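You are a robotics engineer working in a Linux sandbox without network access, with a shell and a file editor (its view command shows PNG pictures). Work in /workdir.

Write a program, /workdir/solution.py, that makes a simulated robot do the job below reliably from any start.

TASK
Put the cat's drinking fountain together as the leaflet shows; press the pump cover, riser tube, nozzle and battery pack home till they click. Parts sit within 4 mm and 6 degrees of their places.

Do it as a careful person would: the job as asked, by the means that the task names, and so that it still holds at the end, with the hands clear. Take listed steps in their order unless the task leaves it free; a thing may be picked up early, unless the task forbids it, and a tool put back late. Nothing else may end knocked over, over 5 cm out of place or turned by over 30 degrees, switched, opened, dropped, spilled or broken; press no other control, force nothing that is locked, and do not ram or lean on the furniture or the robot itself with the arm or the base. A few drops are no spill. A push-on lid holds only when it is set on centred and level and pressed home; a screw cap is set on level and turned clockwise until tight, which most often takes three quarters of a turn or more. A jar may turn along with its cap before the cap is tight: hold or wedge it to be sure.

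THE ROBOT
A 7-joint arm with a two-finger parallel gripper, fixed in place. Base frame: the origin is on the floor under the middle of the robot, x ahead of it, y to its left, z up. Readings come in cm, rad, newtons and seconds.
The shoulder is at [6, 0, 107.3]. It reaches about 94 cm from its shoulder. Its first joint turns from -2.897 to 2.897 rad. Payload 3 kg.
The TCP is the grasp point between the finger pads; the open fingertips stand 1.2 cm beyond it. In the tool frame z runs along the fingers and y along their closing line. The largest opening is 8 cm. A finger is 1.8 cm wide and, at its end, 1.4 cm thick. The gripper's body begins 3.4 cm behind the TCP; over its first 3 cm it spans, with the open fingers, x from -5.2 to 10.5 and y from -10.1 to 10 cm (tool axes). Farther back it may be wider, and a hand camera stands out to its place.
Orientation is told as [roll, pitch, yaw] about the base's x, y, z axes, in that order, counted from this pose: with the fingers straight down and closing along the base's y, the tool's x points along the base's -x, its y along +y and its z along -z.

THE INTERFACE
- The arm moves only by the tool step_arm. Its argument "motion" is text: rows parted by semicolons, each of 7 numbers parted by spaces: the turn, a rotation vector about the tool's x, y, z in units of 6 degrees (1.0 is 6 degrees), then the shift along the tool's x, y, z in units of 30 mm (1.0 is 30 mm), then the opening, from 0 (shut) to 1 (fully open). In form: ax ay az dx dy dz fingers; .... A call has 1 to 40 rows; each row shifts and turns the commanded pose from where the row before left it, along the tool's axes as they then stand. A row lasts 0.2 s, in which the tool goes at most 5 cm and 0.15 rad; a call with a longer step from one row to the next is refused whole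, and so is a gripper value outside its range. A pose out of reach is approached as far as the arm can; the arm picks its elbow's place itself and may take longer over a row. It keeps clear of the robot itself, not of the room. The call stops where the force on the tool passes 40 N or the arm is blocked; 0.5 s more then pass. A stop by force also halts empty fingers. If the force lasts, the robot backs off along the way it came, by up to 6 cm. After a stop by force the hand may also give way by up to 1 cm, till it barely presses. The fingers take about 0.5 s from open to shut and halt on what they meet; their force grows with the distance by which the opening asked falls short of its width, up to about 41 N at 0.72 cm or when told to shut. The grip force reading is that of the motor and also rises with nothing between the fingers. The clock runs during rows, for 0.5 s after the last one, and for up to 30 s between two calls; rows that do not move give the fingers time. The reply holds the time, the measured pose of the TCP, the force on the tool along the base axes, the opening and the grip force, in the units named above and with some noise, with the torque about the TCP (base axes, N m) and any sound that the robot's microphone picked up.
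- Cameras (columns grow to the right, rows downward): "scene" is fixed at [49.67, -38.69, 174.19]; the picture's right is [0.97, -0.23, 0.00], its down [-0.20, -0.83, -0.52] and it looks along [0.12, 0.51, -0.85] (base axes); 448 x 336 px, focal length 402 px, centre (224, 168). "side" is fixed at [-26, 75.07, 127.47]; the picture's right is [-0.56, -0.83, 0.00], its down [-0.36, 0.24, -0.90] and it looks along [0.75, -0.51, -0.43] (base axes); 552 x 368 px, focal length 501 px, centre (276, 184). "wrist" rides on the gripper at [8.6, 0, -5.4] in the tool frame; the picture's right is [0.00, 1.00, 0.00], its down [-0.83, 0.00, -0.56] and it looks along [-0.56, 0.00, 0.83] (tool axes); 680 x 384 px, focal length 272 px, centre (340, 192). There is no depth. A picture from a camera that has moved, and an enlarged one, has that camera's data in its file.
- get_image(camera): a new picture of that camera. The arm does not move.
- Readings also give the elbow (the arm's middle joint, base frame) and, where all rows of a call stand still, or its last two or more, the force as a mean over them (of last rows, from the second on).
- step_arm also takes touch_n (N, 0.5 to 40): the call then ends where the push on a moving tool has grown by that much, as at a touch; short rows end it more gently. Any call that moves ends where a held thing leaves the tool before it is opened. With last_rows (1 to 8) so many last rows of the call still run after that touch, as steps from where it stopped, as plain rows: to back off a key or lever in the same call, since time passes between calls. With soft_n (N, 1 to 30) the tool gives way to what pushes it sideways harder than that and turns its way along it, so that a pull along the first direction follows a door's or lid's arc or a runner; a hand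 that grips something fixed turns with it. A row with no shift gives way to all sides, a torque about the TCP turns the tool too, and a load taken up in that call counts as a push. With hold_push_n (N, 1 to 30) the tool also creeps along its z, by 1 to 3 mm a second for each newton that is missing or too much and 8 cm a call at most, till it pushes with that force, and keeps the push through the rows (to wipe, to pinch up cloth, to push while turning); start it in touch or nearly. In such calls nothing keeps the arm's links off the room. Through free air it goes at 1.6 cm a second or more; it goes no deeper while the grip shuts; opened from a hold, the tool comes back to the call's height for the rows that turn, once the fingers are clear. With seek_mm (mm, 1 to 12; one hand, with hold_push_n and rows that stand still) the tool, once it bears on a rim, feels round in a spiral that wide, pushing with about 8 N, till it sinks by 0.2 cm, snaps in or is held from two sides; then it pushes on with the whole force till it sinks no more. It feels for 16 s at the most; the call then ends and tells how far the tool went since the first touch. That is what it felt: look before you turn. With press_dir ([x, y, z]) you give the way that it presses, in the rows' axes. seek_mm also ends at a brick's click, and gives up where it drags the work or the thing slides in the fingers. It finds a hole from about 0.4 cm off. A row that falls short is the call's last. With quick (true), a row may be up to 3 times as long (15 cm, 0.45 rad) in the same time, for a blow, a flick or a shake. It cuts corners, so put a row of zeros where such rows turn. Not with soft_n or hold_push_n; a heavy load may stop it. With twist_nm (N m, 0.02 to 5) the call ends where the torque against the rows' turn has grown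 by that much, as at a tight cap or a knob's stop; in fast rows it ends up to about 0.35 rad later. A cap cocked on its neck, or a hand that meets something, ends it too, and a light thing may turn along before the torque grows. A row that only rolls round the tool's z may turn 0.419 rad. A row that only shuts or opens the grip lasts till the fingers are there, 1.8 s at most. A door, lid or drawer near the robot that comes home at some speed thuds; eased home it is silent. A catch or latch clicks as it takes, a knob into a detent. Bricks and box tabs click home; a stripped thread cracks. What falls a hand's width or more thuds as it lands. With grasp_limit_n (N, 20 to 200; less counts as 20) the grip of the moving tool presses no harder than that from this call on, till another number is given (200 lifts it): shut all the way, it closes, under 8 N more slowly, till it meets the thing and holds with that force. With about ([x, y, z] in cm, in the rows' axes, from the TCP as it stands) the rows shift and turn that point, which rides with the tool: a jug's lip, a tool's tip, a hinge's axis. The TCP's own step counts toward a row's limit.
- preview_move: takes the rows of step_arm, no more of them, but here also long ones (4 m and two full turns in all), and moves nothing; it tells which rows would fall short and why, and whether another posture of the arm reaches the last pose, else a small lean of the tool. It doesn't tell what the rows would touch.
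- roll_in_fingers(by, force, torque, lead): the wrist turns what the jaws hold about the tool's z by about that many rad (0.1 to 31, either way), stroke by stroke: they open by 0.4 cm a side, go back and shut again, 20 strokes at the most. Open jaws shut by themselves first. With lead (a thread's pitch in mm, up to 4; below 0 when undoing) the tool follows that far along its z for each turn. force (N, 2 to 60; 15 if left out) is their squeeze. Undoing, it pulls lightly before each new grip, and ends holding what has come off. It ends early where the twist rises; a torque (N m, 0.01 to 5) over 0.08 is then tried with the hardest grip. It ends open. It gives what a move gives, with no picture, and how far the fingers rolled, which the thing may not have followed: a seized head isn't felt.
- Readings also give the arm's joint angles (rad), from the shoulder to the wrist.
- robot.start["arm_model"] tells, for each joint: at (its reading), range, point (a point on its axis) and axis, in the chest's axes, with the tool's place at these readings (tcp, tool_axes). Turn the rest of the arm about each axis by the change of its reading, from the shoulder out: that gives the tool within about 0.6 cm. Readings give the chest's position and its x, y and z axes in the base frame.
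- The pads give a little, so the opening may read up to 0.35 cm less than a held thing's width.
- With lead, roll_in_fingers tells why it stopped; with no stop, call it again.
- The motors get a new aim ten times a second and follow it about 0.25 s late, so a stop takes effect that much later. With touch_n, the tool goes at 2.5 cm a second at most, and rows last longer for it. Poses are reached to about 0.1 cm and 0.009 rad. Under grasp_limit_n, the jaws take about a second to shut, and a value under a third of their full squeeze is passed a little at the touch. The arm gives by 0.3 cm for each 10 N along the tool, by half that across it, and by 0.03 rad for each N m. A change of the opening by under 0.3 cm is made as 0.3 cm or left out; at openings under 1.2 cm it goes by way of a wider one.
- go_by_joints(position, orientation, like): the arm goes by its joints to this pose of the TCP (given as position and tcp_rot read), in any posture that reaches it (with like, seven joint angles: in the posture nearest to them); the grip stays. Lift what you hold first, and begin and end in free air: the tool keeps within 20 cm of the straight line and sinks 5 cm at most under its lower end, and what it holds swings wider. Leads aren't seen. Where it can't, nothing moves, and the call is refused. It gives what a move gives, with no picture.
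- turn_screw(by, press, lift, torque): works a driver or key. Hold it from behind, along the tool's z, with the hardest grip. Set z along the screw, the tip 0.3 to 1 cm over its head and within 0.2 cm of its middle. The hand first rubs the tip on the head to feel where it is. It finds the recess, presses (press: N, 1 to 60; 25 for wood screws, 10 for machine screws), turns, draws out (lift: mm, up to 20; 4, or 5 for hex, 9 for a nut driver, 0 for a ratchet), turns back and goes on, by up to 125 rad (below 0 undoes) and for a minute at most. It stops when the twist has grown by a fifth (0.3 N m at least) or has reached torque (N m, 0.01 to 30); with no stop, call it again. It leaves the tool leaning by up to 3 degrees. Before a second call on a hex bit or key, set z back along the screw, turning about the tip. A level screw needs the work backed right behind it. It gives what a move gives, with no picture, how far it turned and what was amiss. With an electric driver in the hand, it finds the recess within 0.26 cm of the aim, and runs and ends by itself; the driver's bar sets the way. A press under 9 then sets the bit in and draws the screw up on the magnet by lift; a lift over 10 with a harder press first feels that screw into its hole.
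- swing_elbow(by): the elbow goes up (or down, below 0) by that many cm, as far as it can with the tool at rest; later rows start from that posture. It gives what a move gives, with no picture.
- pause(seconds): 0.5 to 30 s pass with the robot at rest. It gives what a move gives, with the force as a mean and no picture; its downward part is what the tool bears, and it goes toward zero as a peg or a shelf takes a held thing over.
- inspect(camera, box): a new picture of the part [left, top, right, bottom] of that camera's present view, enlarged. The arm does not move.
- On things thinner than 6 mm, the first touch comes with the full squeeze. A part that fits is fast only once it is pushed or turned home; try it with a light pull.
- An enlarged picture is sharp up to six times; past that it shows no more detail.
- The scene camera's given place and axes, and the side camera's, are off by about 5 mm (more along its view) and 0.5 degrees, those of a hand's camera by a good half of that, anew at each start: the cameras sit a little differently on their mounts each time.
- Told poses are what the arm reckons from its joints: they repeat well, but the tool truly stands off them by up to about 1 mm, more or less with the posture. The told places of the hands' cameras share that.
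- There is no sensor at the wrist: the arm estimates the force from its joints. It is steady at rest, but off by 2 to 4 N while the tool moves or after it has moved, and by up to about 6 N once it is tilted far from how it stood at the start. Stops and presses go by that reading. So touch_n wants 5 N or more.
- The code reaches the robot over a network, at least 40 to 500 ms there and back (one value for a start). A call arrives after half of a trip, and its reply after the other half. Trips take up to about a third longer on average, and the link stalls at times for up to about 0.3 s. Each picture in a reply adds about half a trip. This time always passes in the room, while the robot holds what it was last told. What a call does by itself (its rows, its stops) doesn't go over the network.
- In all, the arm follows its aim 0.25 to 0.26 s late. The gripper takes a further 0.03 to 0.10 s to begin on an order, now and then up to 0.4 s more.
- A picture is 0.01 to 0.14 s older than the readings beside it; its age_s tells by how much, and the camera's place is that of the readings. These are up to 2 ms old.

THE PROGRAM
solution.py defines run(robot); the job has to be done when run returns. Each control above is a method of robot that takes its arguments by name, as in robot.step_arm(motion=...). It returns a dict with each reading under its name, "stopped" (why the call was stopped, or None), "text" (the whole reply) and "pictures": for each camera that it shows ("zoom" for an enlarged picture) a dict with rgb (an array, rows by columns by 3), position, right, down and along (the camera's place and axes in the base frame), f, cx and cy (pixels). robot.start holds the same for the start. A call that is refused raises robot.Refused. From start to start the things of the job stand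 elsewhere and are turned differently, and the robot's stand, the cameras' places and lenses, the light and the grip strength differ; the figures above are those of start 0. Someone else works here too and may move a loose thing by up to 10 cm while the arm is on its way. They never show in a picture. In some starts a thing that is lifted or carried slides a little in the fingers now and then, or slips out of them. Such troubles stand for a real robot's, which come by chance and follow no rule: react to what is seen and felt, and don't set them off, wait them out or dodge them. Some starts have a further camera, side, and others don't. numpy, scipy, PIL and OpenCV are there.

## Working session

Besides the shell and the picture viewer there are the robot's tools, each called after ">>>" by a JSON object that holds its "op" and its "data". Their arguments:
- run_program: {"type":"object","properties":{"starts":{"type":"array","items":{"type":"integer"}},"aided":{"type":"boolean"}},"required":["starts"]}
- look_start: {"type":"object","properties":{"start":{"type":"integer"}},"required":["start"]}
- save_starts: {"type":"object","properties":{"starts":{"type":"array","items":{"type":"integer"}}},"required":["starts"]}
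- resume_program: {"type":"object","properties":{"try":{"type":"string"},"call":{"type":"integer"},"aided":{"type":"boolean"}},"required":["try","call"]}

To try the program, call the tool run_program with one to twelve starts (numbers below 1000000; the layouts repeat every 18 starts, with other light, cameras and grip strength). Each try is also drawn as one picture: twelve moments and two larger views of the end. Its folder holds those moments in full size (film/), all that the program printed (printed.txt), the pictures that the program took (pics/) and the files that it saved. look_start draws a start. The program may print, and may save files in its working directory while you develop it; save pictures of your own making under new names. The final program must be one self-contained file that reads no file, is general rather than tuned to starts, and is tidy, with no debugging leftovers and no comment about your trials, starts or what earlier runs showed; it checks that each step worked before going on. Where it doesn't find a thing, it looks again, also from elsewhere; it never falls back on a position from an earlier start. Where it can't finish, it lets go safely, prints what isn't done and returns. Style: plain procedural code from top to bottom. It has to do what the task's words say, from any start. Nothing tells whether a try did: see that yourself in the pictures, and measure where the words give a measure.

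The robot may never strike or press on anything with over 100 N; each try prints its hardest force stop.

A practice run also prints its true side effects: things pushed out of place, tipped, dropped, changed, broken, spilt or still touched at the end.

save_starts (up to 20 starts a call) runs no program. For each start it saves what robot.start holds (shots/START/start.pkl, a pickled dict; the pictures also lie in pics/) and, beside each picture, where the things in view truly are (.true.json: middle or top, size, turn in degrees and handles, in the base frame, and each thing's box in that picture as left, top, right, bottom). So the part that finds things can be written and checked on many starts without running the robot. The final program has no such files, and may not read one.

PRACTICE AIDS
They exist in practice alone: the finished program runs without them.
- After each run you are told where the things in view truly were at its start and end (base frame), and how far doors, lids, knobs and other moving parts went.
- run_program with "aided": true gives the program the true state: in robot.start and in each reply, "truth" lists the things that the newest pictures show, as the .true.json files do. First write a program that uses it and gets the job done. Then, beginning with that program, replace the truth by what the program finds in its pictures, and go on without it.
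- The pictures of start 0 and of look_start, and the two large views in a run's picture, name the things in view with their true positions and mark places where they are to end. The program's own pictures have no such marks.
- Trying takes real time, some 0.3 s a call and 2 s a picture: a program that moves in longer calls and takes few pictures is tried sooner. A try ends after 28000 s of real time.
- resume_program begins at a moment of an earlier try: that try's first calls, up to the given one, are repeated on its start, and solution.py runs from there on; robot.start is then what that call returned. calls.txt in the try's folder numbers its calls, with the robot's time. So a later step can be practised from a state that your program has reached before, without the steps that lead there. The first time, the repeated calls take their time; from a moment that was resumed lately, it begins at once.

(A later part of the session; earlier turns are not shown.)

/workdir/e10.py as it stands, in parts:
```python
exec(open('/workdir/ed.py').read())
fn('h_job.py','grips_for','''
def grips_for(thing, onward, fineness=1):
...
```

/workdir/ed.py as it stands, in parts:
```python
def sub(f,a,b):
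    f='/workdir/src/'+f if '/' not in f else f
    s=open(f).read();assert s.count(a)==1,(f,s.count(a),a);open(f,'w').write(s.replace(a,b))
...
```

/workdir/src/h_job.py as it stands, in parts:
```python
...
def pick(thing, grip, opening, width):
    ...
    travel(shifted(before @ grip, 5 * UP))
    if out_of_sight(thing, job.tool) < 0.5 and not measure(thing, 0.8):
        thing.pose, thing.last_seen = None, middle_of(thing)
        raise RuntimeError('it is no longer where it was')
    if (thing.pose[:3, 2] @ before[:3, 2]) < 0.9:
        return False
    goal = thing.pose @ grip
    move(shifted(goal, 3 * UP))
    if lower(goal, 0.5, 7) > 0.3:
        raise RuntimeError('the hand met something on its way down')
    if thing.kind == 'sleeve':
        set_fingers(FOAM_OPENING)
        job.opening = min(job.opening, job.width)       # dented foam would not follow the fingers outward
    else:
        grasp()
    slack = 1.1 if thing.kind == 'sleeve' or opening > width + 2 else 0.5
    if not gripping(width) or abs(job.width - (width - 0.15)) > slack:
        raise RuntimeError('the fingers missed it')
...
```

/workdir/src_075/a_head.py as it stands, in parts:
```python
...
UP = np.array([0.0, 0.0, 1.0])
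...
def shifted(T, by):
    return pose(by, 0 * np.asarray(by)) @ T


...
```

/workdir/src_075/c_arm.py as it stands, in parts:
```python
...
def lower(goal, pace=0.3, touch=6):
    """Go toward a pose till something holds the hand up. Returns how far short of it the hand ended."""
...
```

```bash
cd /workdir && cat src/a_head.py src/f_plan.py
```

```text
"""Put the cat's drinking fountain together.

Lengths are in cm, angles in rad, and a pose is a 4x4 matrix in the base frame. Each part is found
with the wrist camera, picked up, measured in the fingers, set over its measured seat, lowered or
pressed home, and looked at again before the next one is fetched.
"""
from itertools import product
from types import SimpleNamespace

import cv2
import numpy as np
from numpy.linalg import inv, norm
from scipy.ndimage import map_coordinates
from scipy.spatial import cKDTree
from scipy.spatial.transform import Rotation

job = SimpleNamespace()     # what is known about the robot and the table in this run
UP = np.array([0.0, 0.0, 1.0])


# ---------------------------------------------------------------- geometry

def pose(at=(0, 0, 0), turn=(0, 0, 0)):
    """The pose (or stack of poses) with this place and rotation vector."""
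    at = np.asarray(at, float)
    T = np.tile(np.eye(4), at.shape[:-1] + (1, 1))
    T[..., :3, :3] = Rotation.from_rotvec(np.array(turn, float)).as_matrix()
    T[..., :3, 3] = at
    return T


def apply(T, points):
    return points @ np.swapaxes(T[..., :3, :3], -1, -2) + T[..., None, :3, 3]


def shifted(T, by):
    return pose(by, 0 * np.asarray(by)) @ T


def turn_of(T):
    return Rotation.from_matrix(T[:3, :3]).as_rotvec()


def heading(v):
    return np.arctan2(v[1], v[0])


def level(angle):
    return np.stack([np.cos(angle), np.sin(angle), 0 * np.asarray(angle)], -1)


def tilt_of(T):
    return np.arccos(np.clip(T[2, 2], -1, 1))


def lathe(*outline, at=(0, 0, 0)):
    """A round solid from its (radius, height) outline, which runs outward, up and back in."""
    outline = np.array(outline, float)
    sides = np.roll(outline, -1, 0) - outline
    lengths = norm(sides, axis=1)
    sides /= lengths[:, None]
    gap = 0.06 + 0.03 * outline[:, 0].max()
    points, tangents, walls = [], [], []
    for corner, before, side, length in zip(outline, np.roll(sides, 1, 0), sides, lengths):
        if corner[0] > 0 and before[0] * side[1] - before[1] * side[0] > 0.6:
            angles = np.linspace(0, 2 * np.pi, int(2 * np.pi * corner[0] / gap), endpoint=False)
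            points.append(corner[0] * level(angles) + corner[1] * UP + at)
            tangents.append(level(angles + np.pi / 2))
        if side[1] > 0.3:
            walls += [[*(corner + s * side), *side] for s in np.arange(gap / 2, length, gap)]
    section = np.zeros(np.int32(outline.max(0)[::-1] * 50) + 6, np.uint8)
    cv2.fillPoly(section, [np.int32(np.round(outline * 50)) + [0, 2]], 1)
    radius = outline[:, 0].max()
    return SimpleNamespace(points=np.vstack(points), tangents=np.vstack(tangents), at=np.array(at), outline=outline,
                           walls=np.array(walls), rounding=0, section=cv2.erode(section, np.ones((5, 5))),
                           low=np.add(at, [-radius, -radius, outline[:, 1].min()]),
                           high=np.add(at, [radius, radius, outline[:, 1].max()]))


def wires(*ends):
    """Straight edges, each given by its two ends."""
    points, tangents = [], []
    for a, b in np.array(ends, float):
        count = int(np.clip(norm(b - a) / 0.15, 6, 40))
        points.append(np.linspace(a, b, count + 2)[1:-1])
        tangents.append(np.tile((b - a) / norm(b - a), (count, 1)))
    return SimpleNamespace(points=np.vstack(points), tangents=np.vstack(tangents), walls=(), rounding=0, low=None, outline=None)


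def rectangle(x, y, z, gap=0.0):
    """The ends of a level rectangle's sides, drawn back from its corners by gap."""
    return [side for s in (-1, 1) for side in (((s * x, gap - y, z), (s * x, y - gap, z)),
                                               ((gap - x, s * y, z), (x - gap, s * y, z)))]


def block(x, y, z, rounding):
    """A box with rounded edges that stands on its origin, with these half widths and this height."""
    posts = [((i * x, j * y, rounding), (i * x, j * y, z - rounding)) for i in (-1, 1) for j in (-1, 1)]
    piece = wires(*rectangle(x, y, 0, rounding), *rectangle(x, y, z, rounding), *posts)
    piece.outward = np.sign(piece.points - z / 2 * UP) * (abs(piece.tangents) < 0.5)
    piece.low, piece.high = np.array([-x, -y, 0]) + 0.7 * rounding, np.array([x, y, z]) - 0.7 * rounding
    piece.rounding, piece.section = rounding, None
    return piece


# ---------------------------------------------------------------- keeping clear of things

CELL, SPAN = 0.25, 120.0
# Boxes round the gripper's body, the box behind it, the camera, its bracket and the wrist.
HAND_BOXES = (((-2, -10.2, -10), (2, 10.2, -3.4)), ((-5.2, -1.4, -8.4), (-2, 1.4, -4.45)),
              ((7.9, -1.4, -8.5), (10.9, 1.4, -6.4)), ((8.5, -1.4, -6.4), (9.9, 1.4, -5.3)),
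              ((2, -0.5, -10), (8, 0.5, -7.5)), ((-4.5, -4.5, -16), (4.5, 4.5, -11)), ((-6, -6, -27), (6, 6, -17)))


def box_points(boxes, gap):
    points = []
    for low, high in boxes:
        grid = np.stack(np.meshgrid(*[np.linspace(a, b, int((b - a) / gap) + 2) for a, b in zip(low, high)]), -1)
        points.append(grid[((grid == low) | (grid == high)).any(-1)])
    return np.vstack(points)


HAND = np.vstack([box_points(HAND_BOXES[:-2], 1.1), box_points(HAND_BOXES[-2:], 2.5)])


def cells(points):
    return (points[..., :2] - job.shoulder[:2] + SPAN) / CELL


def relief(*without):
    """Maps of the height of all that stands on the table, widened by a tight and by an ample margin."""
    top = np.zeros((int(2 * SPAN / CELL),) * 2, np.float32)

    def fill(points, height, hole=None):
        area = cv2.fillConvexPoly(np.zeros(top.shape, np.uint8), cv2.convexHull(np.int32(cells(points) + 0.5)), 1)
        if hole is not None:
            cv2.fillConvexPoly(area, np.int32(cells(hole) + 0.5), 0)
        np.maximum(top, height, out=top, where=area > 0)

    for thing in job.things:
        if thing.pose is None or any(thing is other for other in without):
            continue
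        for piece in SHAPES[thing.kind]:
            if piece.outline is None or tilt_of(thing.pose) > 0.3:
                points = apply(thing.pose, piece.points)
                fill(points, points[:, 2].max())
                continue
            for (outer, z0), (inner, z1) in zip(piece.outline, np.roll(piece.outline, -1, 0)):
                if inner < outer:
                    rims = [apply(thing.pose, ring(r, max(z0, z1), 48) + piece.at) for r in (outer, inner - 0.1)]
                    fill(rims[0], rims[0][:, 2].max(), rims[1] if inner > 2 else None)
    if job.leaflet is not None:
        for share_up in np.linspace(0, 1, 25)[:-1]:
            low, high = (-LEAFLET.half, share_up * LEAFLET.run, 0), (LEAFLET.half, LEAFLET.depth, 0)
            fill(apply(job.leaflet, corners(low, high)), job.table + (share_up + 0.04) * LEAFLET.height)
    return [cv2.dilate(top, cv2.getStructuringElement(cv2.MORPH_ELLIPSE, (size, size))) for size in (5, 13)]


def headroom(heights, poses, points):
    """How far each point, carried to each pose, stands above the height map."""
    placed = apply(poses, points)
    return placed[..., 2] - heights[lookup(heights, cells(placed))]


def strain(poses):
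    """A cost for hand poses near the end of the arm's reach or the wrist's roll; infinite beyond them."""
    along = poses[:, :3, 2]
    out = poses[:, :3, 3] - 21.0 * along - job.shoulder
    across = out - (out * along).sum(1, keepdims=True) * along
    wrist = out - 8.8 * across / norm(across, axis=1, keepdims=True)
    stretch, folded = norm(wrist, axis=1), norm(np.maximum(wrist, (-np.inf, -np.inf, 0)), axis=1)
    roll = np.array([hand_values(T)[6] for T in poses])
    cost = 0.3 * np.maximum(stretch - 67, 0) + 0.15 * np.maximum(28 - folded, 0) + 0.1 * abs(roll)
    cost += 3 * np.maximum(abs(roll - 0.785) - 2.6, 0)
    return np.where((stretch < 71.3) & (folded > 17.8) & (abs(roll - 0.785) < 2.95), cost, np.inf)


def risk(maps, poses, opening=None):
    """A cost for hand poses that come near something; infinite where they would touch it."""
    points = HAND if opening is None else np.vstack([HAND, box_points(fingers(opening), 0.6)])
    cost = strain(poses)
    live = np.flatnonzero(np.isfinite(cost))
    heights = apply(poses[live], HAND)[..., 2].min(1) - job.table
    touching = (headroom(maps[0], poses[live], points).min(1) < 0.1) | (heights < 0.5)
    touching |= apply(poses[live], points)[..., 2].min(1) < job.table - 0.1
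    near = (headroom(maps[1], poses[live], points) < 0.8).sum(1)
    cost[live] += np.where(touching, np.inf, 0.25 * np.sqrt(near) + np.maximum(1.5 - heights, 0))
    return cost


def way_to(goal):
    """The corners of a way to a pose: up, across above everything, and down."""
    load = apply(job.hold, SHAPES[job.held.kind][0].points[::4]) if job.held else np.zeros((0, 3))
    points = np.vstack([HAND, box_points(fingers(job.opening), 1.0), load])
    heights = np.maximum(relief(job.held)[1], job.table)
    across = np.array([job.aim, *between(job.aim, goal, 1.5, 0.1)])
    z = (across[:, 2, 3] - headroom(heights, across, points).min(1)).max() + 2.0
    z = max(z, min(job.aim[2, 3], goal[2, 3]))
    return [shifted(T, max(z - T[2, 3], 0) * UP) for T in (job.aim, goal)] + [goal]


def reachable(*poses):
    """Whether the arm can follow the way to the first of these poses, and on through the others."""
    way = [job.aim, *way_to(poses[0]), *poses[1:]]
    rows = [T for a, b in zip(way, way[1:]) for T in between(a, b, 15, 0.3)]
    return 'fall short' not in job.robot.preview_move(motion=motion(job.aim, rows))['text']


def travel(goal, feeling=False):
    """Take the hand to a pose, clear of everything. With feeling it comes down slowly, ready to stop at a touch."""
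    for corner in way_to(goal)[:2 if feeling else 3]:
        if abs(corner - job.aim).max() > 0.05:
            move(corner)
    if feeling and lower(goal, 0.5, 8) > 0.6:
        raise RuntimeError('something is in the way')


def unwind():
    """Bring the arm back into its usual posture: the elbow up, and the upper arm leaning a little toward the hand."""
    toward = float(np.clip(bearing(job.tool[:3, 3]), job.toward - 0.6, job.toward + 0.6))
    try:
        travel(hand_at(on_table(52, toward) + 36 * UP, toward))
    except RuntimeError as trouble:
        if 'did not get there' not in str(trouble) or job.tool[2, 3] < job.table + 10:
            raise
    for radius, height in ((60, 27), (52, 36), (60, 27)):
        place = on_table(radius, toward) + height * UP
        try:
            note(job.robot.go_by_joints(position=place.tolist(), orientation=[0, 0, toward], like=[toward, 0, 0, 2, 0, 1, 0]))
        except job.robot.Refused:
            continue
        job.aim = job.tool
        check_hold()
        if radius == 60:
            return


def cheapest(poses, costs, lift=0.0):
    """The index of the cheapest hand pose that the arm reaches from above, if need be after unwinding; or None."""
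    wound = abs(job.joints[0] - bearing(job.tool[:3, 3])) > 1.3 or abs(job.joints[4]) > 1.6
    choices = [index for index in np.argsort(costs, kind='stable')[:12] if np.isfinite(costs[index])]
    for afresh in (True,) if wound else (False, True):
        if afresh and choices:
            unwind()
        for index in choices:
            if reachable(shifted(poses[index], lift * UP), poses[index]):
                return index
    return None
```

```bash
cd /workdir && cat > /tmp/e1.py <<'EOF'
exec(open('/workdir/ed.py').read())
sub('h_job.py',"""    if lower(goal, 0.5, 7) > 0.3:
        raise RuntimeError('the hand met something on its way down')""","""    if lower(shifted(goal, 0.8 * UP), 0.5, 7) > 0.3 or lower(goal, 0.15, 7) > 0.3:
        raise RuntimeError('the hand met something on its way down')""")
EOF
python3 /tmp/e1.py && cp -r src src_083 && python3 lg.py 82.58 405 432; grep -n "STOP\|stopped" runs/082_start58/log.txt | grep -v "as was asked" | cut -c1-330 | head
```

```text
405 step 13 [57.87 65.62 89.81] [-0.002 -0.448 0.785] F [-0.4 0.7 0.7] w 4.49 0.1 Q 1.0 0.9 -0.2 1.2 0.1 0.5 0.1
406 step 1 [58.02 65.75 90.01] [0.004 -0.45 0.787] F [-1.0 -0.3 -1.3] w 4.49 0.1 Q 1.0 0.9 -0.2 1.2 0.1 0.5 0.1
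407 step 3 [58.05 65.63 81.22] [0.004 -0.452 0.787] F [-0.6 0.0 1.2] w 4.49 0.0 Q 1.0 1.1 -0.2 1.1 0.2 0.4 0.1
408 fit#92 dish q0.79 d [ 0.01 -0.05 0 ] [0 0 0.] ERR [0.06 -0.13 0.03] tilt 0.0/0
409 step 1 [57.99 65.58 79.29] [0.004 -0.452 0.787] F [-1.3 -0.1 -0.4] w 4.49 0.0 Q 1.0 1.2 -0.2 1.1 0.2 0.4 0.1
410 step 7 T{7} [57.99 65.61 76.19] [0.004 -0.452 0.787] F [-1.0 0.6 1.2] w 4.49 0.0 Q 1.0 1.2 -0.2 1.1 0.2 0.4 0.1
411 step 1 {'grasp_limit_n': 20} [57.98 65.61 76.2] [0.002 -0.452 0.789] F [-1.1 -0.1 1.6] w 2.93 20.0 Q 1.0 1.2 -0.2 1.1 0.2 0.4 0.1
412 step 1 {'grasp_limit_n': 200} [57.98 65.61 76.2] [0.002 -0.452 0.789] F [-0.7 -0.2 2.1] w 2.91 32.5 Q 1.0 1.2 -0.2 1.1 0.2 0.4 0.1
413 step 3 [57.97 65.51 78.64] [0.002 -0.45 0.789] F [0.2 -0.1 -3.3] w 2.91 33.0 Q 1.0 1.2 -0.2 1.1 0.2 0.4 0.1
413 >insert dish
415 step 3 [58.0 65.54 90.6] [0.002 -0.452 0.789] F [0.1 -0.6 -2.4] w 2.91 32.6 Q 1.0 0.9 -0.2 1.2 0.1 0.5 0.1
416 step 13 [9.76 58.37 90.66] [-0.002 -0.454 1.431] F [-1.2 -0.5 -3.0] w 2.91 32.9 Q 1.6 0.3 -0.1 2.4 -0.1 0.0 0.2
417 step 2 T{8} [9.68 58.42 90.11] [-0.002 -0.452 1.431] F [-1.5 0.9 -1.3] w 2.91 33.0 Q 1.6 0.3 -0.1 2.4 -0.1 0.0 0.2
418 fit#93 dish q0.72 d [-0.04 -0.01 0.01] [ 0.1 -0.1 0 ] ERR [0.07 -0.08 0.01] tilt 0.2/0
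419 step 1 [9.67 58.33 89.44] [-0.002 -0.454 1.431] F [-1.8 1.1 -1.6] w 2.91 32.2 Q 1.6 0.3 -0.1 2.4 -0.1 0.0 0.2
419 >bring_home dish
420 step 28 T{6} [9.69 58.45 83.88] [0.0 -0.454 1.429] F [-1.3 -0.1 1.5] w 2.91 32.5 Q 1.6 0.5 -0.1 2.4 -0.1 -0.1 0.2
421 step 1 [9.66 58.41 83.95] [-0.002 -0.452 1.429] F [-1.3 -0.8 -1.0] w 4.21 0.1 STOP 1: the force on the tool passed its limit at 40 N (the readings are from after the 
422 step 3 [9.68 58.37 86.38] [0.0 -0.452 1.431] F [0.5 -0.7 -2.2] w 4.26 0.0 Q 1.6 0.4 -0.1 2.4 -0.1 -0.1 0.2
423 step 2 [9.7 58.4 90.41] [0.0 -0.452 1.431] F [-0.2 0.7 -1.8] w 4.26 0.0 Q 1.6 0.3 -0.1 2.4 -0.1 0.0 0.2
423 >check_seated dish
424 step 1 [9.7 58.4 90.39] [0.0 -0.452 1.431] F [-0.3 0.7 -1.8] w 7.97 0.0 Q 1.6 0.3 -0.1 2.4 -0.1 0.0 0.2
425 fit#94 dish q0.51 d [-0.33 -0.44 -0.11] [-1. -1.2 0 ] ERR [-0.08 0.33 -0.07] tilt 1.5/0
425 fit#94 dish q0.72 d [ 0.19 -0.37 0 ] [0 0 0.] ERR [0.13 -0.06 0.05] tilt 0.0/0
425 >confirm flower
427 step 12 [51.16 41.67 93.8] [0.009 0.45 0.744] F [-0.6 -1.1 0.4] w 7.97 0.0 Q 1.0 0.6 -0.3 1.5 0.2 1.5 -0.1
428 step 1 [51.39 41.59 93.91] [-0.005 0.449 0.738] F [-1.2 -0.8 -0.9] w 7.97 0.1 Q 1.0 0.6 -0.3 1.5 0.2 1.5 -0.1
430 fit#96 flower q0.70 d [-0.02 0.04 0 ] [ 0 0 -0.] ERR [0.13 -0.01 -0.02] tilt 0.0/0
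430 >advance flower
431 grip True ([50.43 40.79 75.83 0.0 -0.0 0.0 0.04] (7.0 5.5))
431 >pick flower
432 step 4 [50.58 40.62 80.82] [-0.005 0.002 0.791] F [0.0 0.5 0.7] w 6.96 0.1 Q 1.0 0.6 -0.3 2.0 0.3 0.6 -0.2
117:  87  101.0    step 10 {'hold_push_n': 10, 'seek_mm': 3} [9.51, 58.32, 79.09] [-0.009, -0.024, 1.429] F [-1.1, 0.1, 1.7] w 1.65 33.3  stopped in row 10: it sank and bears again, or is held from two sides; the commanded pose is now the measured one time: 101.0|position: [9.51, 58.32, 79.09]|tcp_rot: [-0.009, -0.024, 1.429]|fo
194: 134  153.7   step 1  [21.74, 43.27, 77.62] [-0.002, 0.001, 1.31] F [-1.5, -1.6, 1.5] w 5.21 0.1  stopped in row 1: the held thing left the tool; the commanded pose is now the measured one  Q 0.7 0.4 0.4 2.5 -0.6 0.3 0.4
240: 160  184.5   step 6 {'touch_n': 7} [5.46, 35.42, 75.38] [-0.011, -0.138, 0.825] F [-2.1, -0.6, 1.2] w 3.08 0.0  stopped in row 6: the force on the tool passed its limit at 76 N (the readings are from after the stop); the commanded pose is now the measured one  Q 0.9 0.4 0.5 2.7 -1.6 0.3 2.1
616: 421  544.5    step 1  [9.66, 58.41, 83.95] [-0.002, -0.452, 1.429] F [-1.3, -0.8, -1.0] w 4.21 0.1  stopped in row 1: the force on the tool passed its limit at 40 N (the readings are from after the stop); the commanded pose is now the measured one  Q 1.6 0.4 -0.1 2.4 -0.1 -0.1 0.2
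796: 544  726.0    step 10 {'hold_push_n': 10, 'seek_mm': 3} [19.74, 59.03, 81.65] [-0.002, -0.009, -3.054] F [-3.4, 1.0, 2.8] w 3.96 31.8  stopped in row 10: it sank and bears again, or is held from two sides; the commanded pose is now the measured one time: 726.0|position: [19.74, 59.03, 81.65]|tcp_rot: [-0.002, -0.009, -3.054
```

```bash
cd /workdir && cat src/g_look.py
```

```text
# ---------------------------------------------------------------- looking

def camera_of(raw):
    axes = Rotation.from_matrix(np.array([raw['right'], raw['down'], raw['along']]).T)
    return pose(raw['position'], axes.as_rotvec())


def picture(points=None):
    """A wrist picture, enlarged round these points if any are given."""
    if points is None:
        raw = job.robot.get_image(camera='wrist')['pictures']['wrist']
    else:
        lens = job.robot.start['pictures']['wrist']
        size = np.array(lens['rgb'].shape[1::-1])
        whole = SimpleNamespace(pose=job.tool @ inv(job.offset) @ job.mount @ job.mount_error,
                                f=lens['f'], centre=np.array([lens['cx'], lens['cy']]))
        pixels = np.clip(project(whole, points), 0, size)
        half = size * np.clip((np.ptp(pixels, axis=0) / size).max() * 0.5, 0.1, 0.5)
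        middle = np.clip((pixels.min(0) + pixels.max(0)) / 2, half, size - half)
        box = [int(v) for v in np.r_[middle - half, middle + half]]
        raw = job.robot.inspect(camera='wrist', box=box)['pictures']['zoom']
    tool = camera_of(raw) @ inv(job.mount) @ job.offset
    boxes = [SimpleNamespace(low=low, high=high, section=None) for low, high in fingers(job.width)]
    pic = SimpleNamespace(rgb=raw['rgb'], pose=camera_of(raw) @ job.mount_error, f=raw['f'], tool=tool, width=job.width,
                          centre=np.array([raw['cx'], raw['cy']]) - 0.5, size=np.array(raw['rgb'].shape[1::-1]),
                          fingers=(boxes, tool))
    find_edges(pic)
    return pic


def around(kind, T, margin):
    """Points that enclose a thing with a margin, to frame a picture of it."""
    points = apply(T, SHAPES[kind][0].points[::3])
    return np.vstack([points + margin * side for side in ring(1, 0, 4)])


def look_at(point, distance, lean=-0.45, rolls=(0.0, 0.8, -0.8)):
    """Aim the wrist camera at a point from as near as can be to the given lean and roll of the hand."""
    poses, costs = [], []
    for roll in rolls:
        for other in lean + np.arange(-3, 7) * 0.14:
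            T = hand_at((0, 0, 0), bearing(point) + roll, other)
            poses.append(shifted(T, point - apply(T @ job.mount, distance * UP[None])[0]))
            costs.append(3 * abs(other - lean) + 0.5 * abs(roll - rolls[0]))
    poses = np.array(poses)
    costs += risk(relief(), shifted(poses, -2 * UP), 8)
    costs += 0.2 * np.maximum(32 - norm(poses[:, :2, 3] - job.shoulder[:2], axis=1), 0)
    best = cheapest(poses, costs)
    if best is None:
        raise RuntimeError('there is no way to look there')
    travel(poses[best])


def named(kind):
    return next(thing for thing in job.things if thing.kind == kind)


def centre_of(kind):
    return (SHAPES[kind][0].low + SHAPES[kind][0].high) / 2


def middle_of(thing):
    return apply(thing.pose, centre_of(thing.kind)[None])[0]


def lowest(kind, poses):
    return apply(poses, SHAPES[kind][0].points[::2])[..., 2].min(-1)


def others_than(*things):
    return [(SHAPES[other.kind], other.pose) for other in job.things
            if other.pose is not None and not any(other is thing for thing in (*things, job.held))]


def overview(point, distance=42):
    look_at(point, distance)
    pic = picture()
    find_colours(pic)
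    return pic


def views_of(point, distance, radius=None):
    """Pictures of a place from up to three sides, enlarged round it if a radius is given."""
    pics = []
    for rolls in ((-1.5, -1.0, -0.5), (0.0, 0.3, -0.3), (1.7, 1.1, 0.55)):
        try:
            look_at(point, distance, 0.0, rolls)
        except RuntimeError as trouble:
            print('A view was left out: %s.' % trouble)
            continue
        pics.append(picture(None if radius is None else point + np.vstack([np.eye(3), -np.eye(3)]) * radius))
    return pics


def sightings(pics, kind):
    """Where the pictures show a thing of this kind, the surest place first."""
    rest = inv(LYING.get(kind, np.eye(4)))
    seen = sorted((found for pic in pics for found in spot(pic, kind)), key=lambda found: -found[0])
    places = []
    while seen:
        same = [norm((T @ rest - seen[0][1] @ rest)[:3, 3]) < 1.5 for _, T in seen]
        scores = [score for (score, _), alike in zip(seen, same) if alike] + [0]
        if scores[0] > 0.42:
            places.append((scores[0] + 0.25 * scores[1], seen[0][1]))
        seen = [found for found, alike in zip(seen, same) if not alike]
    return [T for _, T in sorted(places, key=lambda place: -place[0])]


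def blank_leaflet(pic):
    if job.leaflet is not None:
        blank(pic, apply(job.leaflet, leaflet_points((-1.03, 1.03), (-0.01, 1))))


def blank_fountain(pic):
    blank(pic, apply(named('bowl').pose, np.vstack([ring(8.7, 0, 24), ring(8.8, 8.4, 24)])))
    if named('holder').pose is not None:
        blank(pic, apply(named('holder').pose, corners((-2, -3, 0), (2, 3, 3.9))))
    blank_leaflet(pic)


def take_stock(pics):
    """Note where the pictures show the loose things, and mark those that they show as seen."""
    for pic in pics:
        blank_fountain(pic)
    for thing in job.things:
        thing.seen = False
    for kind in LOOKS:
        loose = [thing for thing in job.things if thing.kind == kind and not thing.fitted]
        places = [SimpleNamespace(kind=kind, pose=T) for T in sightings(pics, kind)] if loose else []
        for other in (thing for thing in job.things if thing.seen):
            reach = LOOKS[other.kind][2] + 0.5 * min(LOOKS[kind][2], 2)
            places = [place for place in places if norm((middle_of(place) - middle_of(other))[:2]) > reach]
        for limit in (2.5, 14, np.inf):
            for thing in (thing for thing in loose if not thing.seen):
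                old = None if thing.pose is None else middle_of(thing)
                in_view = old is not None and any(share(pic, pic.clear, old + ring(2, 0)) > 0.9 for pic in pics)
                if (limit == 14 and not in_view) or (limit == np.inf) != (old is None):
                    continue
                near = [place for place in places if old is None or norm(middle_of(place) - old) < limit]
                if near:
                    reverse = kind == 'battery' and old is not None and near[0].pose[:3, 2] @ thing.pose[:3, 2] < 0
                    thing.pose, thing.seen = near[0].pose @ END_FOR_END if reverse else near[0].pose, True
                    places = [place for place in places if place is not near[0]]


def find_bowl():
    """Find the bowl, beginning in the direction in which the scene camera sees the table."""
    for radius, turn in ((55, 0), (66, -0.25), (66, 0.25), (44, 0.3), (44, -0.3), (55, 0.6), (55, -0.6), (78, 0)):
        pic = overview(on_table(radius, job.toward + turn))
        _, _, sizes, centres = cv2.connectedComponentsWithStats(np.uint8(pic.masks['pale blue']))
        for index in 1 + np.argsort(-sizes[1:, cv2.CC_STAT_AREA])[:2]:
            T = pose(on_plane(pic, centres[index][None], job.table + 4)[0] - 4 * UP)
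            for reach in (7, 1):
                T, quality = fit([pic], SHAPES['bowl'], T, (reach, reach, 0, 0, 0, 0))
            if quality > 0.47 and sizes[index, cv2.CC_STAT_AREA] > 1500:
                named('bowl').pose, job.middle = T, T[:3, 3]
                return
    raise RuntimeError('the bowl is not to be seen')


def find_leaflet():
    """Find the leaflet, which stands at the back of the table, behind the parts."""
    toward = (job.toward + bearing(job.middle)) / 2
    for radius, turn, apart in ((69, 0, 0.19), (76, 0, 0.25), (69, 0.25, 0.15), (69, -0.25, 0.15)):
        pics = [overview(on_table(radius, toward + turn + side)) for side in (-apart, apart)]
        for pic in pics:
            blank_fountain(pic)
        T, score = leaflet_in(pics, on_table(77, toward + turn))
        if score > 0.8:
            job.leaflet = T
            return
    raise RuntimeError('the leaflet is not to be seen')


def calibrate():
    """Look at the bowl from four sides to learn how the camera truly sits, then at the open fingers."""
    bowl = named('bowl')
    pics, terms, sums = [], [np.diag(1 / np.array([9, 9, 0.1, 0.4, 0.4, 0.4, 0.005, 0.005, 0.005]))], [np.zeros(9)]
    for roll, lean, distance in ((-1.5, -0.1, 23), (0, -0.5, 28), (0, -0.05, 20), (1.55, -0.1, 23), (3.1, -0.15, 22)):
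        look_at(bowl.pose[:3, 3] + 5 * UP, distance, lean, (roll,))
        pics.append(picture(around('bowl', bowl.pose, 3)))
        T, quality = fit(pics[-1:], SHAPES['bowl'], bowl.pose, (1.5, 1.5, 1.5, 0.02, 0.02, 0), frame=shifted(bowl.pose, 7 * UP))
        for height in (1, 8.4) if quality > 0.45 else ():
            seen, axes = apply(T, height * UP[None])[0], pics[-1].pose[:3, :3]
            terms.append(np.c_[np.eye(3), -axes, np.cross(np.eye(3), seen - pics[-1].pose[:3, 3]) @ axes] / 0.05)
            sums.append((seen - height * UP - bowl.pose[:3, 3]) / 0.05)
    answer = np.linalg.lstsq(np.vstack(terms), np.concatenate(sums), rcond=None)[0]
    if len(terms) < 7 or (np.vstack(terms) @ answer - np.concatenate(sums)).std() > 3:
        raise RuntimeError('the bowl could not be measured')
    job.table += answer[2]
    job.mount_error = pose(answer[3:6], answer[6:])
    for pic in pics:
        pic.pose = pic.pose @ job.mount_error
    bowl.pose = find_holder(pics, bowl.pose[:3, 3] + answer[:3])
    named('holder').pose = bowl.pose @ HOLDER
    pic = picture(apply(job.tool, corners((-1.3, -6, -1), (1.3, 6, 1.5))))
    pic.fingers = ((), pic.tool)
    T, quality = fit([pic], FINGER_EDGES, pic.tool, (0.25, 0.25, 0.25, 0, 0, 0), frame=pic.tool)
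    if quality > 0.5:
        job.offset = inv(pic.tool) @ T
        job.aim, job.tool = job.aim @ job.offset, job.tool @ job.offset


def find_holder(pics, at):
    """The pose of the bowl at a place, turned till the battery holder on its side is where the pictures show it."""
    turns = np.arange(0, 2 * np.pi, 0.015)
    scores = np.zeros(len(turns))
    for part in np.array_split(np.arange(len(turns)), 30):
        poses = pose(np.tile(at, (len(part), 1)), turns[part, None] * UP) @ HOLDER
        for pic in pics:
            points, tangents = shown(pic, SHAPES['holder'], poses[len(part) // 2], [(SHAPES['bowl'], pose(at))])
            if len(points):
                scores[part] += len(points) * (match(pic, points, tangents, poses, 2.0) - 0.2)
    return pose(at, turns[scores.argmax()] * UP)


def check_bowl():
    """Look whether the bowl still stands as it did; if not, note how it stands now, with all that is in it."""
    bowl, holder = named('bowl'), named('holder')
    top = named('dish') if named('dish').fitted else bowl
    pic = overview(middle_of(top), 38)
    T, quality = fit([pic], SHAPES[top.kind], top.pose, (0.8, 0.8, 0, 0, 0, 0), others_than(top))
    if quality < 0.35 or norm((T - top.pose)[:3, 3]) > 0.3:
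        T = fit([pic], SHAPES[top.kind][:1], top.pose, (11, 11, 0, 0, 0, 0))[0]
    pics = views_of(np.r_[T[:2, 3], job.table + 5], 24, 13)
    T, quality = fit(pics, SHAPES[top.kind][:1], T, (1.5, 1.5, 0, 0, 0, 0))
    before, now = bowl.pose, find_holder(pics, np.r_[T[:2, 3], job.table])
    if quality < 0.35 or max(norm((now - before)[:3, 3]), norm((now @ HOLDER - holder.pose)[:3, 3])) < 0.35:
        return
    for thing in job.things:
        if thing.fitted:
            thing.pose = now @ inv(before) @ thing.pose
            if thing.kind != 'filter':
                thing.pose[:2, 3] = now[:2, 3]
    holder.pose = now @ HOLDER


def survey():
    """Look the table over in front of the leaflet; for what is still missing, look again from nearer by."""
    wide = [(x, -24, 42) for x in (-36, -12, 12, 36)]
    close = [(x, y, 30) for x, y in ((38, -36), (13, -36), (-13, -36), (-38, -36), (-38, -10), (-13, -10), (13, -10), (38, -10))]
    pics = []
    for views in (wide, close):
        for x, y, distance in views:
            try:
                pics.append(overview(apply(job.leaflet, np.array([[x, y, 0]]))[0], distance))
            except RuntimeError as trouble:
                print('A view was left out: %s.' % trouble)
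        take_stock(pics)
        if all(thing.pose is not None for thing in job.things if thing.kind in STEPS):
            break
    job.views += [SimpleNamespace(pose=pic.pose, f=pic.f, centre=pic.centre, size=pic.size, table=pic.masks['table'])
                  for pic in pics]


def turn_basket(pic, T, others):
    """The basket's pose, turned so that its pockets lie where the picture shows them."""
    points, tangents = outline(pic.pose[:3, 3], SHAPES['basket'][1:], T, others)
    poses = T @ pose(np.zeros((140, 3)), np.arange(-70, 70)[:, None] * 0.015 * UP)
    return poses[match(pic, points, tangents, poses, 3.0).argmax()]


def patch_end(pic, T):
    """+1 if the battery's black patch shows at its top, -1 if at its foot, 0 if neither end shows well."""
    for sign, z in ((1, 6.2), (-1, 0)):
        face = apply(T, patch(0.35, 0.9, z))
        toward = pic.pose[:3, 3] - face[0]
        if sign * toward @ T[:3, 2] > 0.25 * norm(toward) and visible(pic, face, others_than(named('battery'))).mean() > 0.7:
            red, green, _ = np.median(pic.rgb[lookup(pic.rgb, project(pic, face))], 0) + 3.0
            return sign if green < 1.35 * red else -sign
    return 0


def measure(thing, reach, enough=0.3):
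    """Measure a thing that rests as it is thought to, within reach cm. Returns whether it is there."""
    kind, others = thing.kind, others_than(thing)
    pic = picture(around(kind, thing.pose, reach))
    turning = TURNING.get(kind, 0.0 if tilt_of(thing.pose) < 0.15 else 0.2) if tilt_of(thing.pose) < FALLEN else 0.2
    guesses, pivot = [thing.pose], pose(middle_of(thing))
    if kind == 'riser' and tilt_of(thing.pose) > FALLEN:
        guesses.append(pivot @ pose(turn=np.pi * UP) @ inv(pivot) @ thing.pose)
    if kind == 'basket':
        rim = fit([pic], SHAPES[kind][:1], thing.pose, (reach, reach, 0, 0, 0, 0), others)[0]
        guesses = [turn_basket(pic, rim, ())]
    T, quality = max((fit([pic], SHAPES[kind], T, (reach, reach, 0, 0, 0, turning), others, pivot) for T in guesses),
                     key=lambda result: result[1])
    if quality > enough:
        thing.pose = T @ END_FOR_END if kind == 'battery' and patch_end(pic, T) < 0 else T
    return quality > enough


def confirm(thing):
    """Look for a part that rests in the usual way at or near its last place. Returns whether it is there."""
    for _ in range(2):
        before = middle_of(thing)
        pic = overview(before, 32 if LOOKS[thing.kind][2] > 7 else 28)
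        if tilt_of(thing.pose) > FALLEN or thing.kind != 'riser':
            take_stock([pic])
        if norm(middle_of(thing) - before) < 4:
            break
    return measure(thing, 1.2, 0.38)


def colour_peaks(pics, thing, near):
    """Up to three points round a place where the pictures agree that there is something of a part's colour."""
    colour, _, radius = LOOKS[thing.kind]
    grid = np.mgrid[-14:14:0.5, -14:14:0.5, 0.7:13:0.5].reshape(3, -1).T + (*near[:2], job.table)
    shares = []
    for pic in pics:
        pic.clear[:] = True
        blank_leaflet(pic)
        for other in job.things:
            confusing = not other.fitted and (LOOKS[other.kind][2] < 7 or thing.kind in ('impeller', 'riser'))
            if other is not thing and other.pose is not None and (confusing or other.kind in ('holder', 'filter')):
                blank(pic, around(other.kind, other.pose, 0.5))
        mask = pic.masks[colour] | pic.masks['black' if thing.kind == 'impeller' else colour]
        blurred = cv2.GaussianBlur(np.float32(mask & pic.clear), (0, 0), 0.5 * radius * pic.f / norm(pic.pose[:3, 3] - near))
        pixels = project(pic, grid)
        shares.append(blurred[lookup(blurred, pixels)] * in_frame(pic, pixels))
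    shares = np.sort(shares, axis=0)
    scores, peaks = shares[-1] * shares[-2] * (0.3 + shares[0]), []
    while len(peaks) < 3 and scores.max() > 0.012:
        peaks.append(grid[scores.argmax()])
        scores[norm(grid - peaks[-1], axis=1) < 2 + 1.5 * radius] = 0
    return peaks


def pose_in(pics, thing, point, reach):
    """The pose, however tilted, that best explains these pictures of a part with its middle near a point."""
    kind, others, centre = thing.kind, others_than(thing), centre_of(thing.kind)
    shape = SHAPES[kind][:1] if kind == 'basket' else SHAPES[kind]
    steepest = {'basket': 1.0, 'dish': 1.0, 'filter': 1.6, 'sleeve': 1.6, 'battery': 1.6}.get(kind, 3.2)
    shifts = np.random.default_rng(0).uniform(-reach, reach, (700, 3))
    blur = 0.17 * reach * pics[0].f / norm(pics[0].pose[:3, 3] - point)
    trials = []
    for tilt in np.arange(0, steepest, np.pi / 10):
        for yaw in np.linspace(0, 2 * np.pi, 20 if kind == 'battery' else int(1.5 + 19 * np.sin(tilt)), endpoint=False):
            for spin in {'impeller': (0, np.pi / 6), 'battery': (0, np.pi / 2)}.get(kind, (0,)):
                T = pose(point, yaw * UP) @ pose(turn=(0, tilt, 0)) @ pose(-centre, spin * UP)
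                poses = shifted(T, np.maximum(shifts, (-reach, -reach, job.table - lowest(kind, T))))
                scores = sum((match(*view, poses, blur) for view in outlines(pics, shape, T, others, 50)), np.zeros(len(poses)))
                trials.append((scores.max(), poses[scores.argmax()]))
    results, spin = [], 0.3 if kind in ('impeller', 'battery') else 0
    for _, T in trials[:1] + sorted(trials[1:], key=lambda trial: -trial[0])[:9]:
        for size in (0.4 * reach, 0.15):
            T, quality = fit(pics, shape, T, (size, size, size, 0.2, 0.2, spin), others, T @ pose(centre))
        count = sum(len(points) for _, points, _ in outlines(pics, shape, T, others))
        results.append((np.sqrt(count) * (quality - 0.2), T, quality))
    return max(results, key=lambda result: result[0])[1:]


def examine(thing, point, reach):
    """Look closely from three sides at what may be a part, and note how it lies. Returns whether it is that part."""
    kind, radius = thing.kind, LOOKS[thing.kind][2]
    pics = views_of(point, 19 + 1.2 * radius, 1.3 * radius + reach + 1)
    T, quality = pose_in(pics, thing, point, reach) if len(pics) > 1 else (None, 0)
    if quality < 0.36:
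        return False
    if abs(lowest(kind, T) - job.table) < 0.35:
        T = pose(T[:3, 3], heading(T[:3, 0]) * UP) if tilt_of(T) < 0.12 else T
        T = shifted(T, (job.table - lowest(kind, T)) * UP)
    if kind == 'basket':
        T = turn_basket(pics[1], T, others_than(thing))
    thing.pose = T @ END_FOR_END if kind == 'battery' and sum(patch_end(pic, T) for pic in pics) < 0 else T
    return True


def hunt(thing, near):
    """Look for a part round a place, whether it stands, has fallen over or lies on something. Returns whether it is found."""
    pics = views_of(np.r_[near[:2], job.table + 2], 32)
    for pic in pics:
        find_colours(pic)
    thing.pose = None
    take_stock(pics)
    leads = [(middle_of(thing), 1.0)] if thing.seen else []
    if LOOKS[thing.kind][2] > 7:
        leads.append((np.r_[near[:2], job.table + 6], 6.0))
    elif len(pics) > 1:
        leads += [(peak, 0.7 + 0.25 * LOOKS[thing.kind][2]) for peak in colour_peaks(pics, thing, near)]
    if any(examine(thing, point, reach) for point, reach in leads):
        return True
    thing.pose = None
    return False


def locate(thing):
    """Find a loose part: where it was last seen, near there, by the bowl, or else anywhere on the table."""
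    if thing.pose is not None:
        thing.last_seen = middle_of(thing)
        closely = thing.astray or thing.kind == 'battery'       # its black patch shows only from the side
        if examine(thing, thing.last_seen, 1.0) if closely else confirm(thing):
            return True
    if thing.last_seen is not None and (hunt(thing, thing.last_seen) or hunt(thing, middle_of(named('bowl')))):
        return True
    survey()
    places = [] if thing.pose is None else [middle_of(thing)]
    places += list(apply(job.leaflet, np.array([(x, y, 0) for x in (-12, 12, -36, 36) for y in (-34, -12)])))
    return any(hunt(thing, place) for place in places if norm((place - job.shoulder)[:2]) < 90)
```

```bash
cd /workdir && cat src/b_parts.py
```

```text
# ---------------------------------------------------------------- the parts, each standing on its origin

POCKETS = 4.5 * level(np.pi / 2 + np.arange(3) * 2 * np.pi / 3)
SHAPES = {
    'bowl': [lathe((0, 0), (8.5, 0), (8.5, 8.4), (8.15, 8.4), (8.0, 8.25), (8.0, 5.4), (7.2, 5.4), (7.2, 1), (0, 1)),
             lathe((1.8, 1), (2.1, 1), (2.1, 1.55), (1.95, 1.55), (1.8, 1.4))],
    'holder': [block(1.7, 2.8, 3.6, 0.4), wires(*rectangle(1.17, 2.17, 3.6), *rectangle(1.05, 2.05, 3.48))],
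    'pump': [lathe((0, 0), (1.7, 0), (1.7, 2.6), (0.68, 2.6), (0.56, 2.45), (0.56, 0.8), (0, 0.8))],
    'impeller': [lathe((0, 0), (0.48, 0), (0.48, 1.7), (0.9, 1.7), (0.9, 1.8), (0.22, 1.8), (0.22, 2.6), (0, 2.6)),
                 wires(*[apply(pose(turn=k * np.pi / 3 * UP), np.array([(0.22, y, 2.6), (0.9, y, 2.6)]))
                         for k in range(6) for y in (-0.055, 0.055)])],
    'cover': [lathe((0, 0), (2.0, 0), (2.0, 2.1), (0.48, 2.1), (0.48, 3.0), (0.36, 3.3), (0, 3.3))],
    'sleeve': [lathe((2.13, 0), (2.8, 0), (2.8, 3.4), (2.13, 3.4))],
    'riser': [lathe((0.5, 0), (1.2, 0), (1.2, 0.3), (0.71, 0.3), (0.71, 7.2), (0.62, 7.5), (0.5, 7.5))],
    'basket': [lathe((0.85, 0), (7.87, 0), (7.87, 1.5), (7.6, 1.5), (7.6, 0.3), (1.12, 0.3), (1.12, 3.4), (0.85, 3.4))]
    + [lathe((2.29, 0.3), (2.58, 0.3), (2.58, 0.9), (2.44, 0.9), (2.29, 0.77), at=pocket) for pocket in POCKETS],
    'filter': [lathe((0, 0), (2.08, 0), (2.2, 0.13), (2.2, 1.45), (2.06, 1.6), (0, 1.6))],
    'dish': [lathe((1.17, 0), (7.8, 0), (7.8, 0.7), (8.7, 0.7), (8.7, 0.9), (7.63, 0.9), (7.45, 0.2), (1.5, 0.2),
                   (1.5, 2.2), (1.17, 2.2))],
    'flower': [lathe((0.76, 0), (1.3, 0), (1.3, 1.0), (2.75, 1.0), (2.75, 1.5), (0.76, 1.5))],
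    'nozzle': [lathe((0.18, 0), (1.1, 0), (1.1, 1.2), (0.95, 1.48), (0.6, 1.7), (0.18, 1.72))],
    'battery': [block(1, 2, 6.18, 0.3), wires(*rectangle(0.6, 1.4, 6.2))],
    'block': [block(2.2, 2.2, 1.6, 0.1)],
}
FINGER_EDGES = [wires(*[((x0, side * y0, z0), (x1, side * y1, z1)) for side in (-1, 1) for x0, y0, z0, x1, y1, z1 in (
    (0.88, 4.2, 0.955, 0.88, 4.9, 0.955), (0.88, 4.96, 0.85, 0.88, 4.96, -0.45),
    (0.7, 4.87, -0.55, -0.8, 4.87, -0.55), (-0.895, 4.2, -0.55, -0.895, 4.8, -0.55))])]

# How far a part that is not round may stand turned from how it is thought to.
TURNING = {'impeller': 0.55, 'basket': 0.1, 'battery': 0.15, 'holder': 0.05}

FALLEN = 0.75       # a part that tilts by more than this has to be stood up first

# How the two long parts lie on the table, with their tops toward +x.
LYING = {'riser': pose((-3.75, 0, 1.2), (0, 1.64, 0)), 'battery': pose((-3.1, 0, 1.0), (0, np.pi / 2, 0))}

# Colours against the table's, as ranges of log red/green, log blue/green, log brightness and contrast.
COLOURS = {
    'grey': ((-0.05, 0.05), (-0.05, 0.05), (-0.7, 0.15), (0, 0.05)),
    'table': ((-0.055, 0.055), (-0.055, 0.055), (-0.5, 0.3), (0, 0.035)),
    'steel': ((-0.07, 0.09), (-0.08, 0.07), (-0.35, 0.13), (0, 9)),
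    'pale': ((-0.06, 0.07), (-0.07, 0.06), (-0.12, 2), (0, 9)),
    'white': ((-0.06, 0.07), (-0.07, 0.06), (0.1, 2), (0, 9)),
    'spoked': ((-0.07, 0.08), (-0.08, 0.07), (-0.3, 2), (0.035, 9)),
    'black': ((-0.06, 0.06), (-0.03, 0.1), (-3, -0.3), (0, 9)),
    'speckled': ((0, 0.3), (-0.45, -0.02), (-3, -0.25), (0, 9)),
    'pale blue': ((-0.28, -0.08), (0.03, 0.2), (-0.8, 0.5), (0, 9)),
    'blue': ((-0.6, -0.2), (0.3, 0.8), (-1.5, 0.3), (0, 9)),
    'orange': ((0.38, 0.9), (-1.1, -0.3), (-1, 0.3), (0, 9)),
    'pink': ((0.22, 0.55), (0.03, 0.25), (-0.5, 0.6), (0, 9)),
    'yellow': ((0.06, 0.3), (-1.5, -0.5), (-0.8, 0.4), (0, 9)),
    'green': ((-1, -0.35), (-0.3, 0), (-1.5, 0.2), (0, 9)),
    'wood': ((0.12, 0.33), (-0.55, -0.2), (-0.5, 0.4), (0, 9)),
}


def ring(radius, z, count=10):
    return radius * level(np.arange(count) * 2 * np.pi / count) + z * UP


def patch(x, y, z):
    return np.array([(i * x, j * y, z) for i in (0, -1, -0.5, 0.5, 1) for j in (-1, 1)])


# Each loose thing on the table: its colour, points of its top that show it, and the radius that it covers.
LOOKS = {
    'dish': ('steel', ring(4.5, 0.2), 8.7),
    'basket': ('pale', ring(6.2, 0.4), 7.85),
    'sleeve': ('blue', ring(2.46, 3.4), 2.8),
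    'flower': ('pink', ring(1.8, 1.5), 2.75),
    'battery': ('green', patch(2.5, 1.4, 2.0), 3.7),
    'cover': ('orange', ring(1.3, 2.1), 2.0),
    'nozzle': ('yellow', ring(0.6, 1.6), 1.1),
    'filter': ('speckled', ring(1.3, 1.6), 2.2),
    'pump': ('black', ring(1.2, 2.6), 1.7),
    'block': ('wood', ring(1.5, 1.6), 3.1),
    'riser': ('white', patch(3.0, 0.25, 1.2), 3.9),
    'impeller': ('spoked', ring(0.55, 2.3), 0.9),
}

# The leaflet leans back from the middle of its lower edge: half its width, its run, height and depth.
LEAFLET = SimpleNamespace(half=21.0, run=13.5, height=26.5, depth=19.3)

# How a standing part is held: the height of the fingertips above its foot, and its width there.
# The second grip serves to move a part that is hard to get at.
GRIPS = {
    'pump': ((2.12, 3.4), (0.9, 3.4)), 'impeller': ((2.05, 1.8), (1.3, 1.8)), 'cover': ((2.2, 0.96), (0.7, 4.0)),
    'sleeve': ((2.4, 5.6), (1.5, 5.6)), 'riser': ((4.1, 1.4),) * 2, 'basket': ((1.6, 2.2), (2.6, 2.2)),
    'filter': ((0.85, 4.4), (0.5, 4.4)), 'dish': ((0.8, 3.0),) * 2, 'flower': ((0.6, 5.5),) * 2,
    'nozzle': ((0.3, 2.2),) * 2, 'battery': ((4.6, 4.0),) * 2,
}
FOAM_OPENING = 5.25     # the sleeve is held lightly, so that it stays nearly round

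# How a part that has fallen over is held: how far from its foot, and its width there.
WAISTS = {'pump': (1.7, 3.4), 'impeller': (2.05, 1.8), 'cover': (1.3, 4.0), 'sleeve': (2.3, 5.6), 'riser': (5.95, 1.4),
          'filter': (0.9, 4.4), 'flower': (1.25, 5.5), 'nozzle': (0.8, 2.2), 'battery': (5.3, 4.0)}

# The leaflet's steps in their order: what a part goes onto, its seat's height above the table,
# and how far above the seat the two first meet.
STEPS = {
    'pump': ('bowl', 1.0, 0.55), 'impeller': ('pump', 1.8, 1.8), 'cover': ('pump', 2.8, 1.6),
    'sleeve': ('cover', 1.0, 3.9), 'riser': ('cover', 4.93, 1.2), 'basket': ('riser', 5.4, 7.0),
    'filter': ('basket', 5.7, 0.6), 'dish': ('basket', 7.72, 4.7), 'flower': ('riser', 9.93, 2.5),
    'nozzle': ('riser', 11.6, 0.85), 'battery': ('holder', 1.0, 2.6),
}
# The parts that click home, and from how far above their seats they have to be pressed.
CLICKS = {'cover': 0.6, 'riser': 0.6, 'nozzle': 0.9, 'battery': 1.4}
WIDE = ('basket', 'dish')
END_FOR_END = pose((0, 0, 6.2), (np.pi, 0, 0))      # the battery the other way round
HOLDER = pose((10.4, 0, 0))
```

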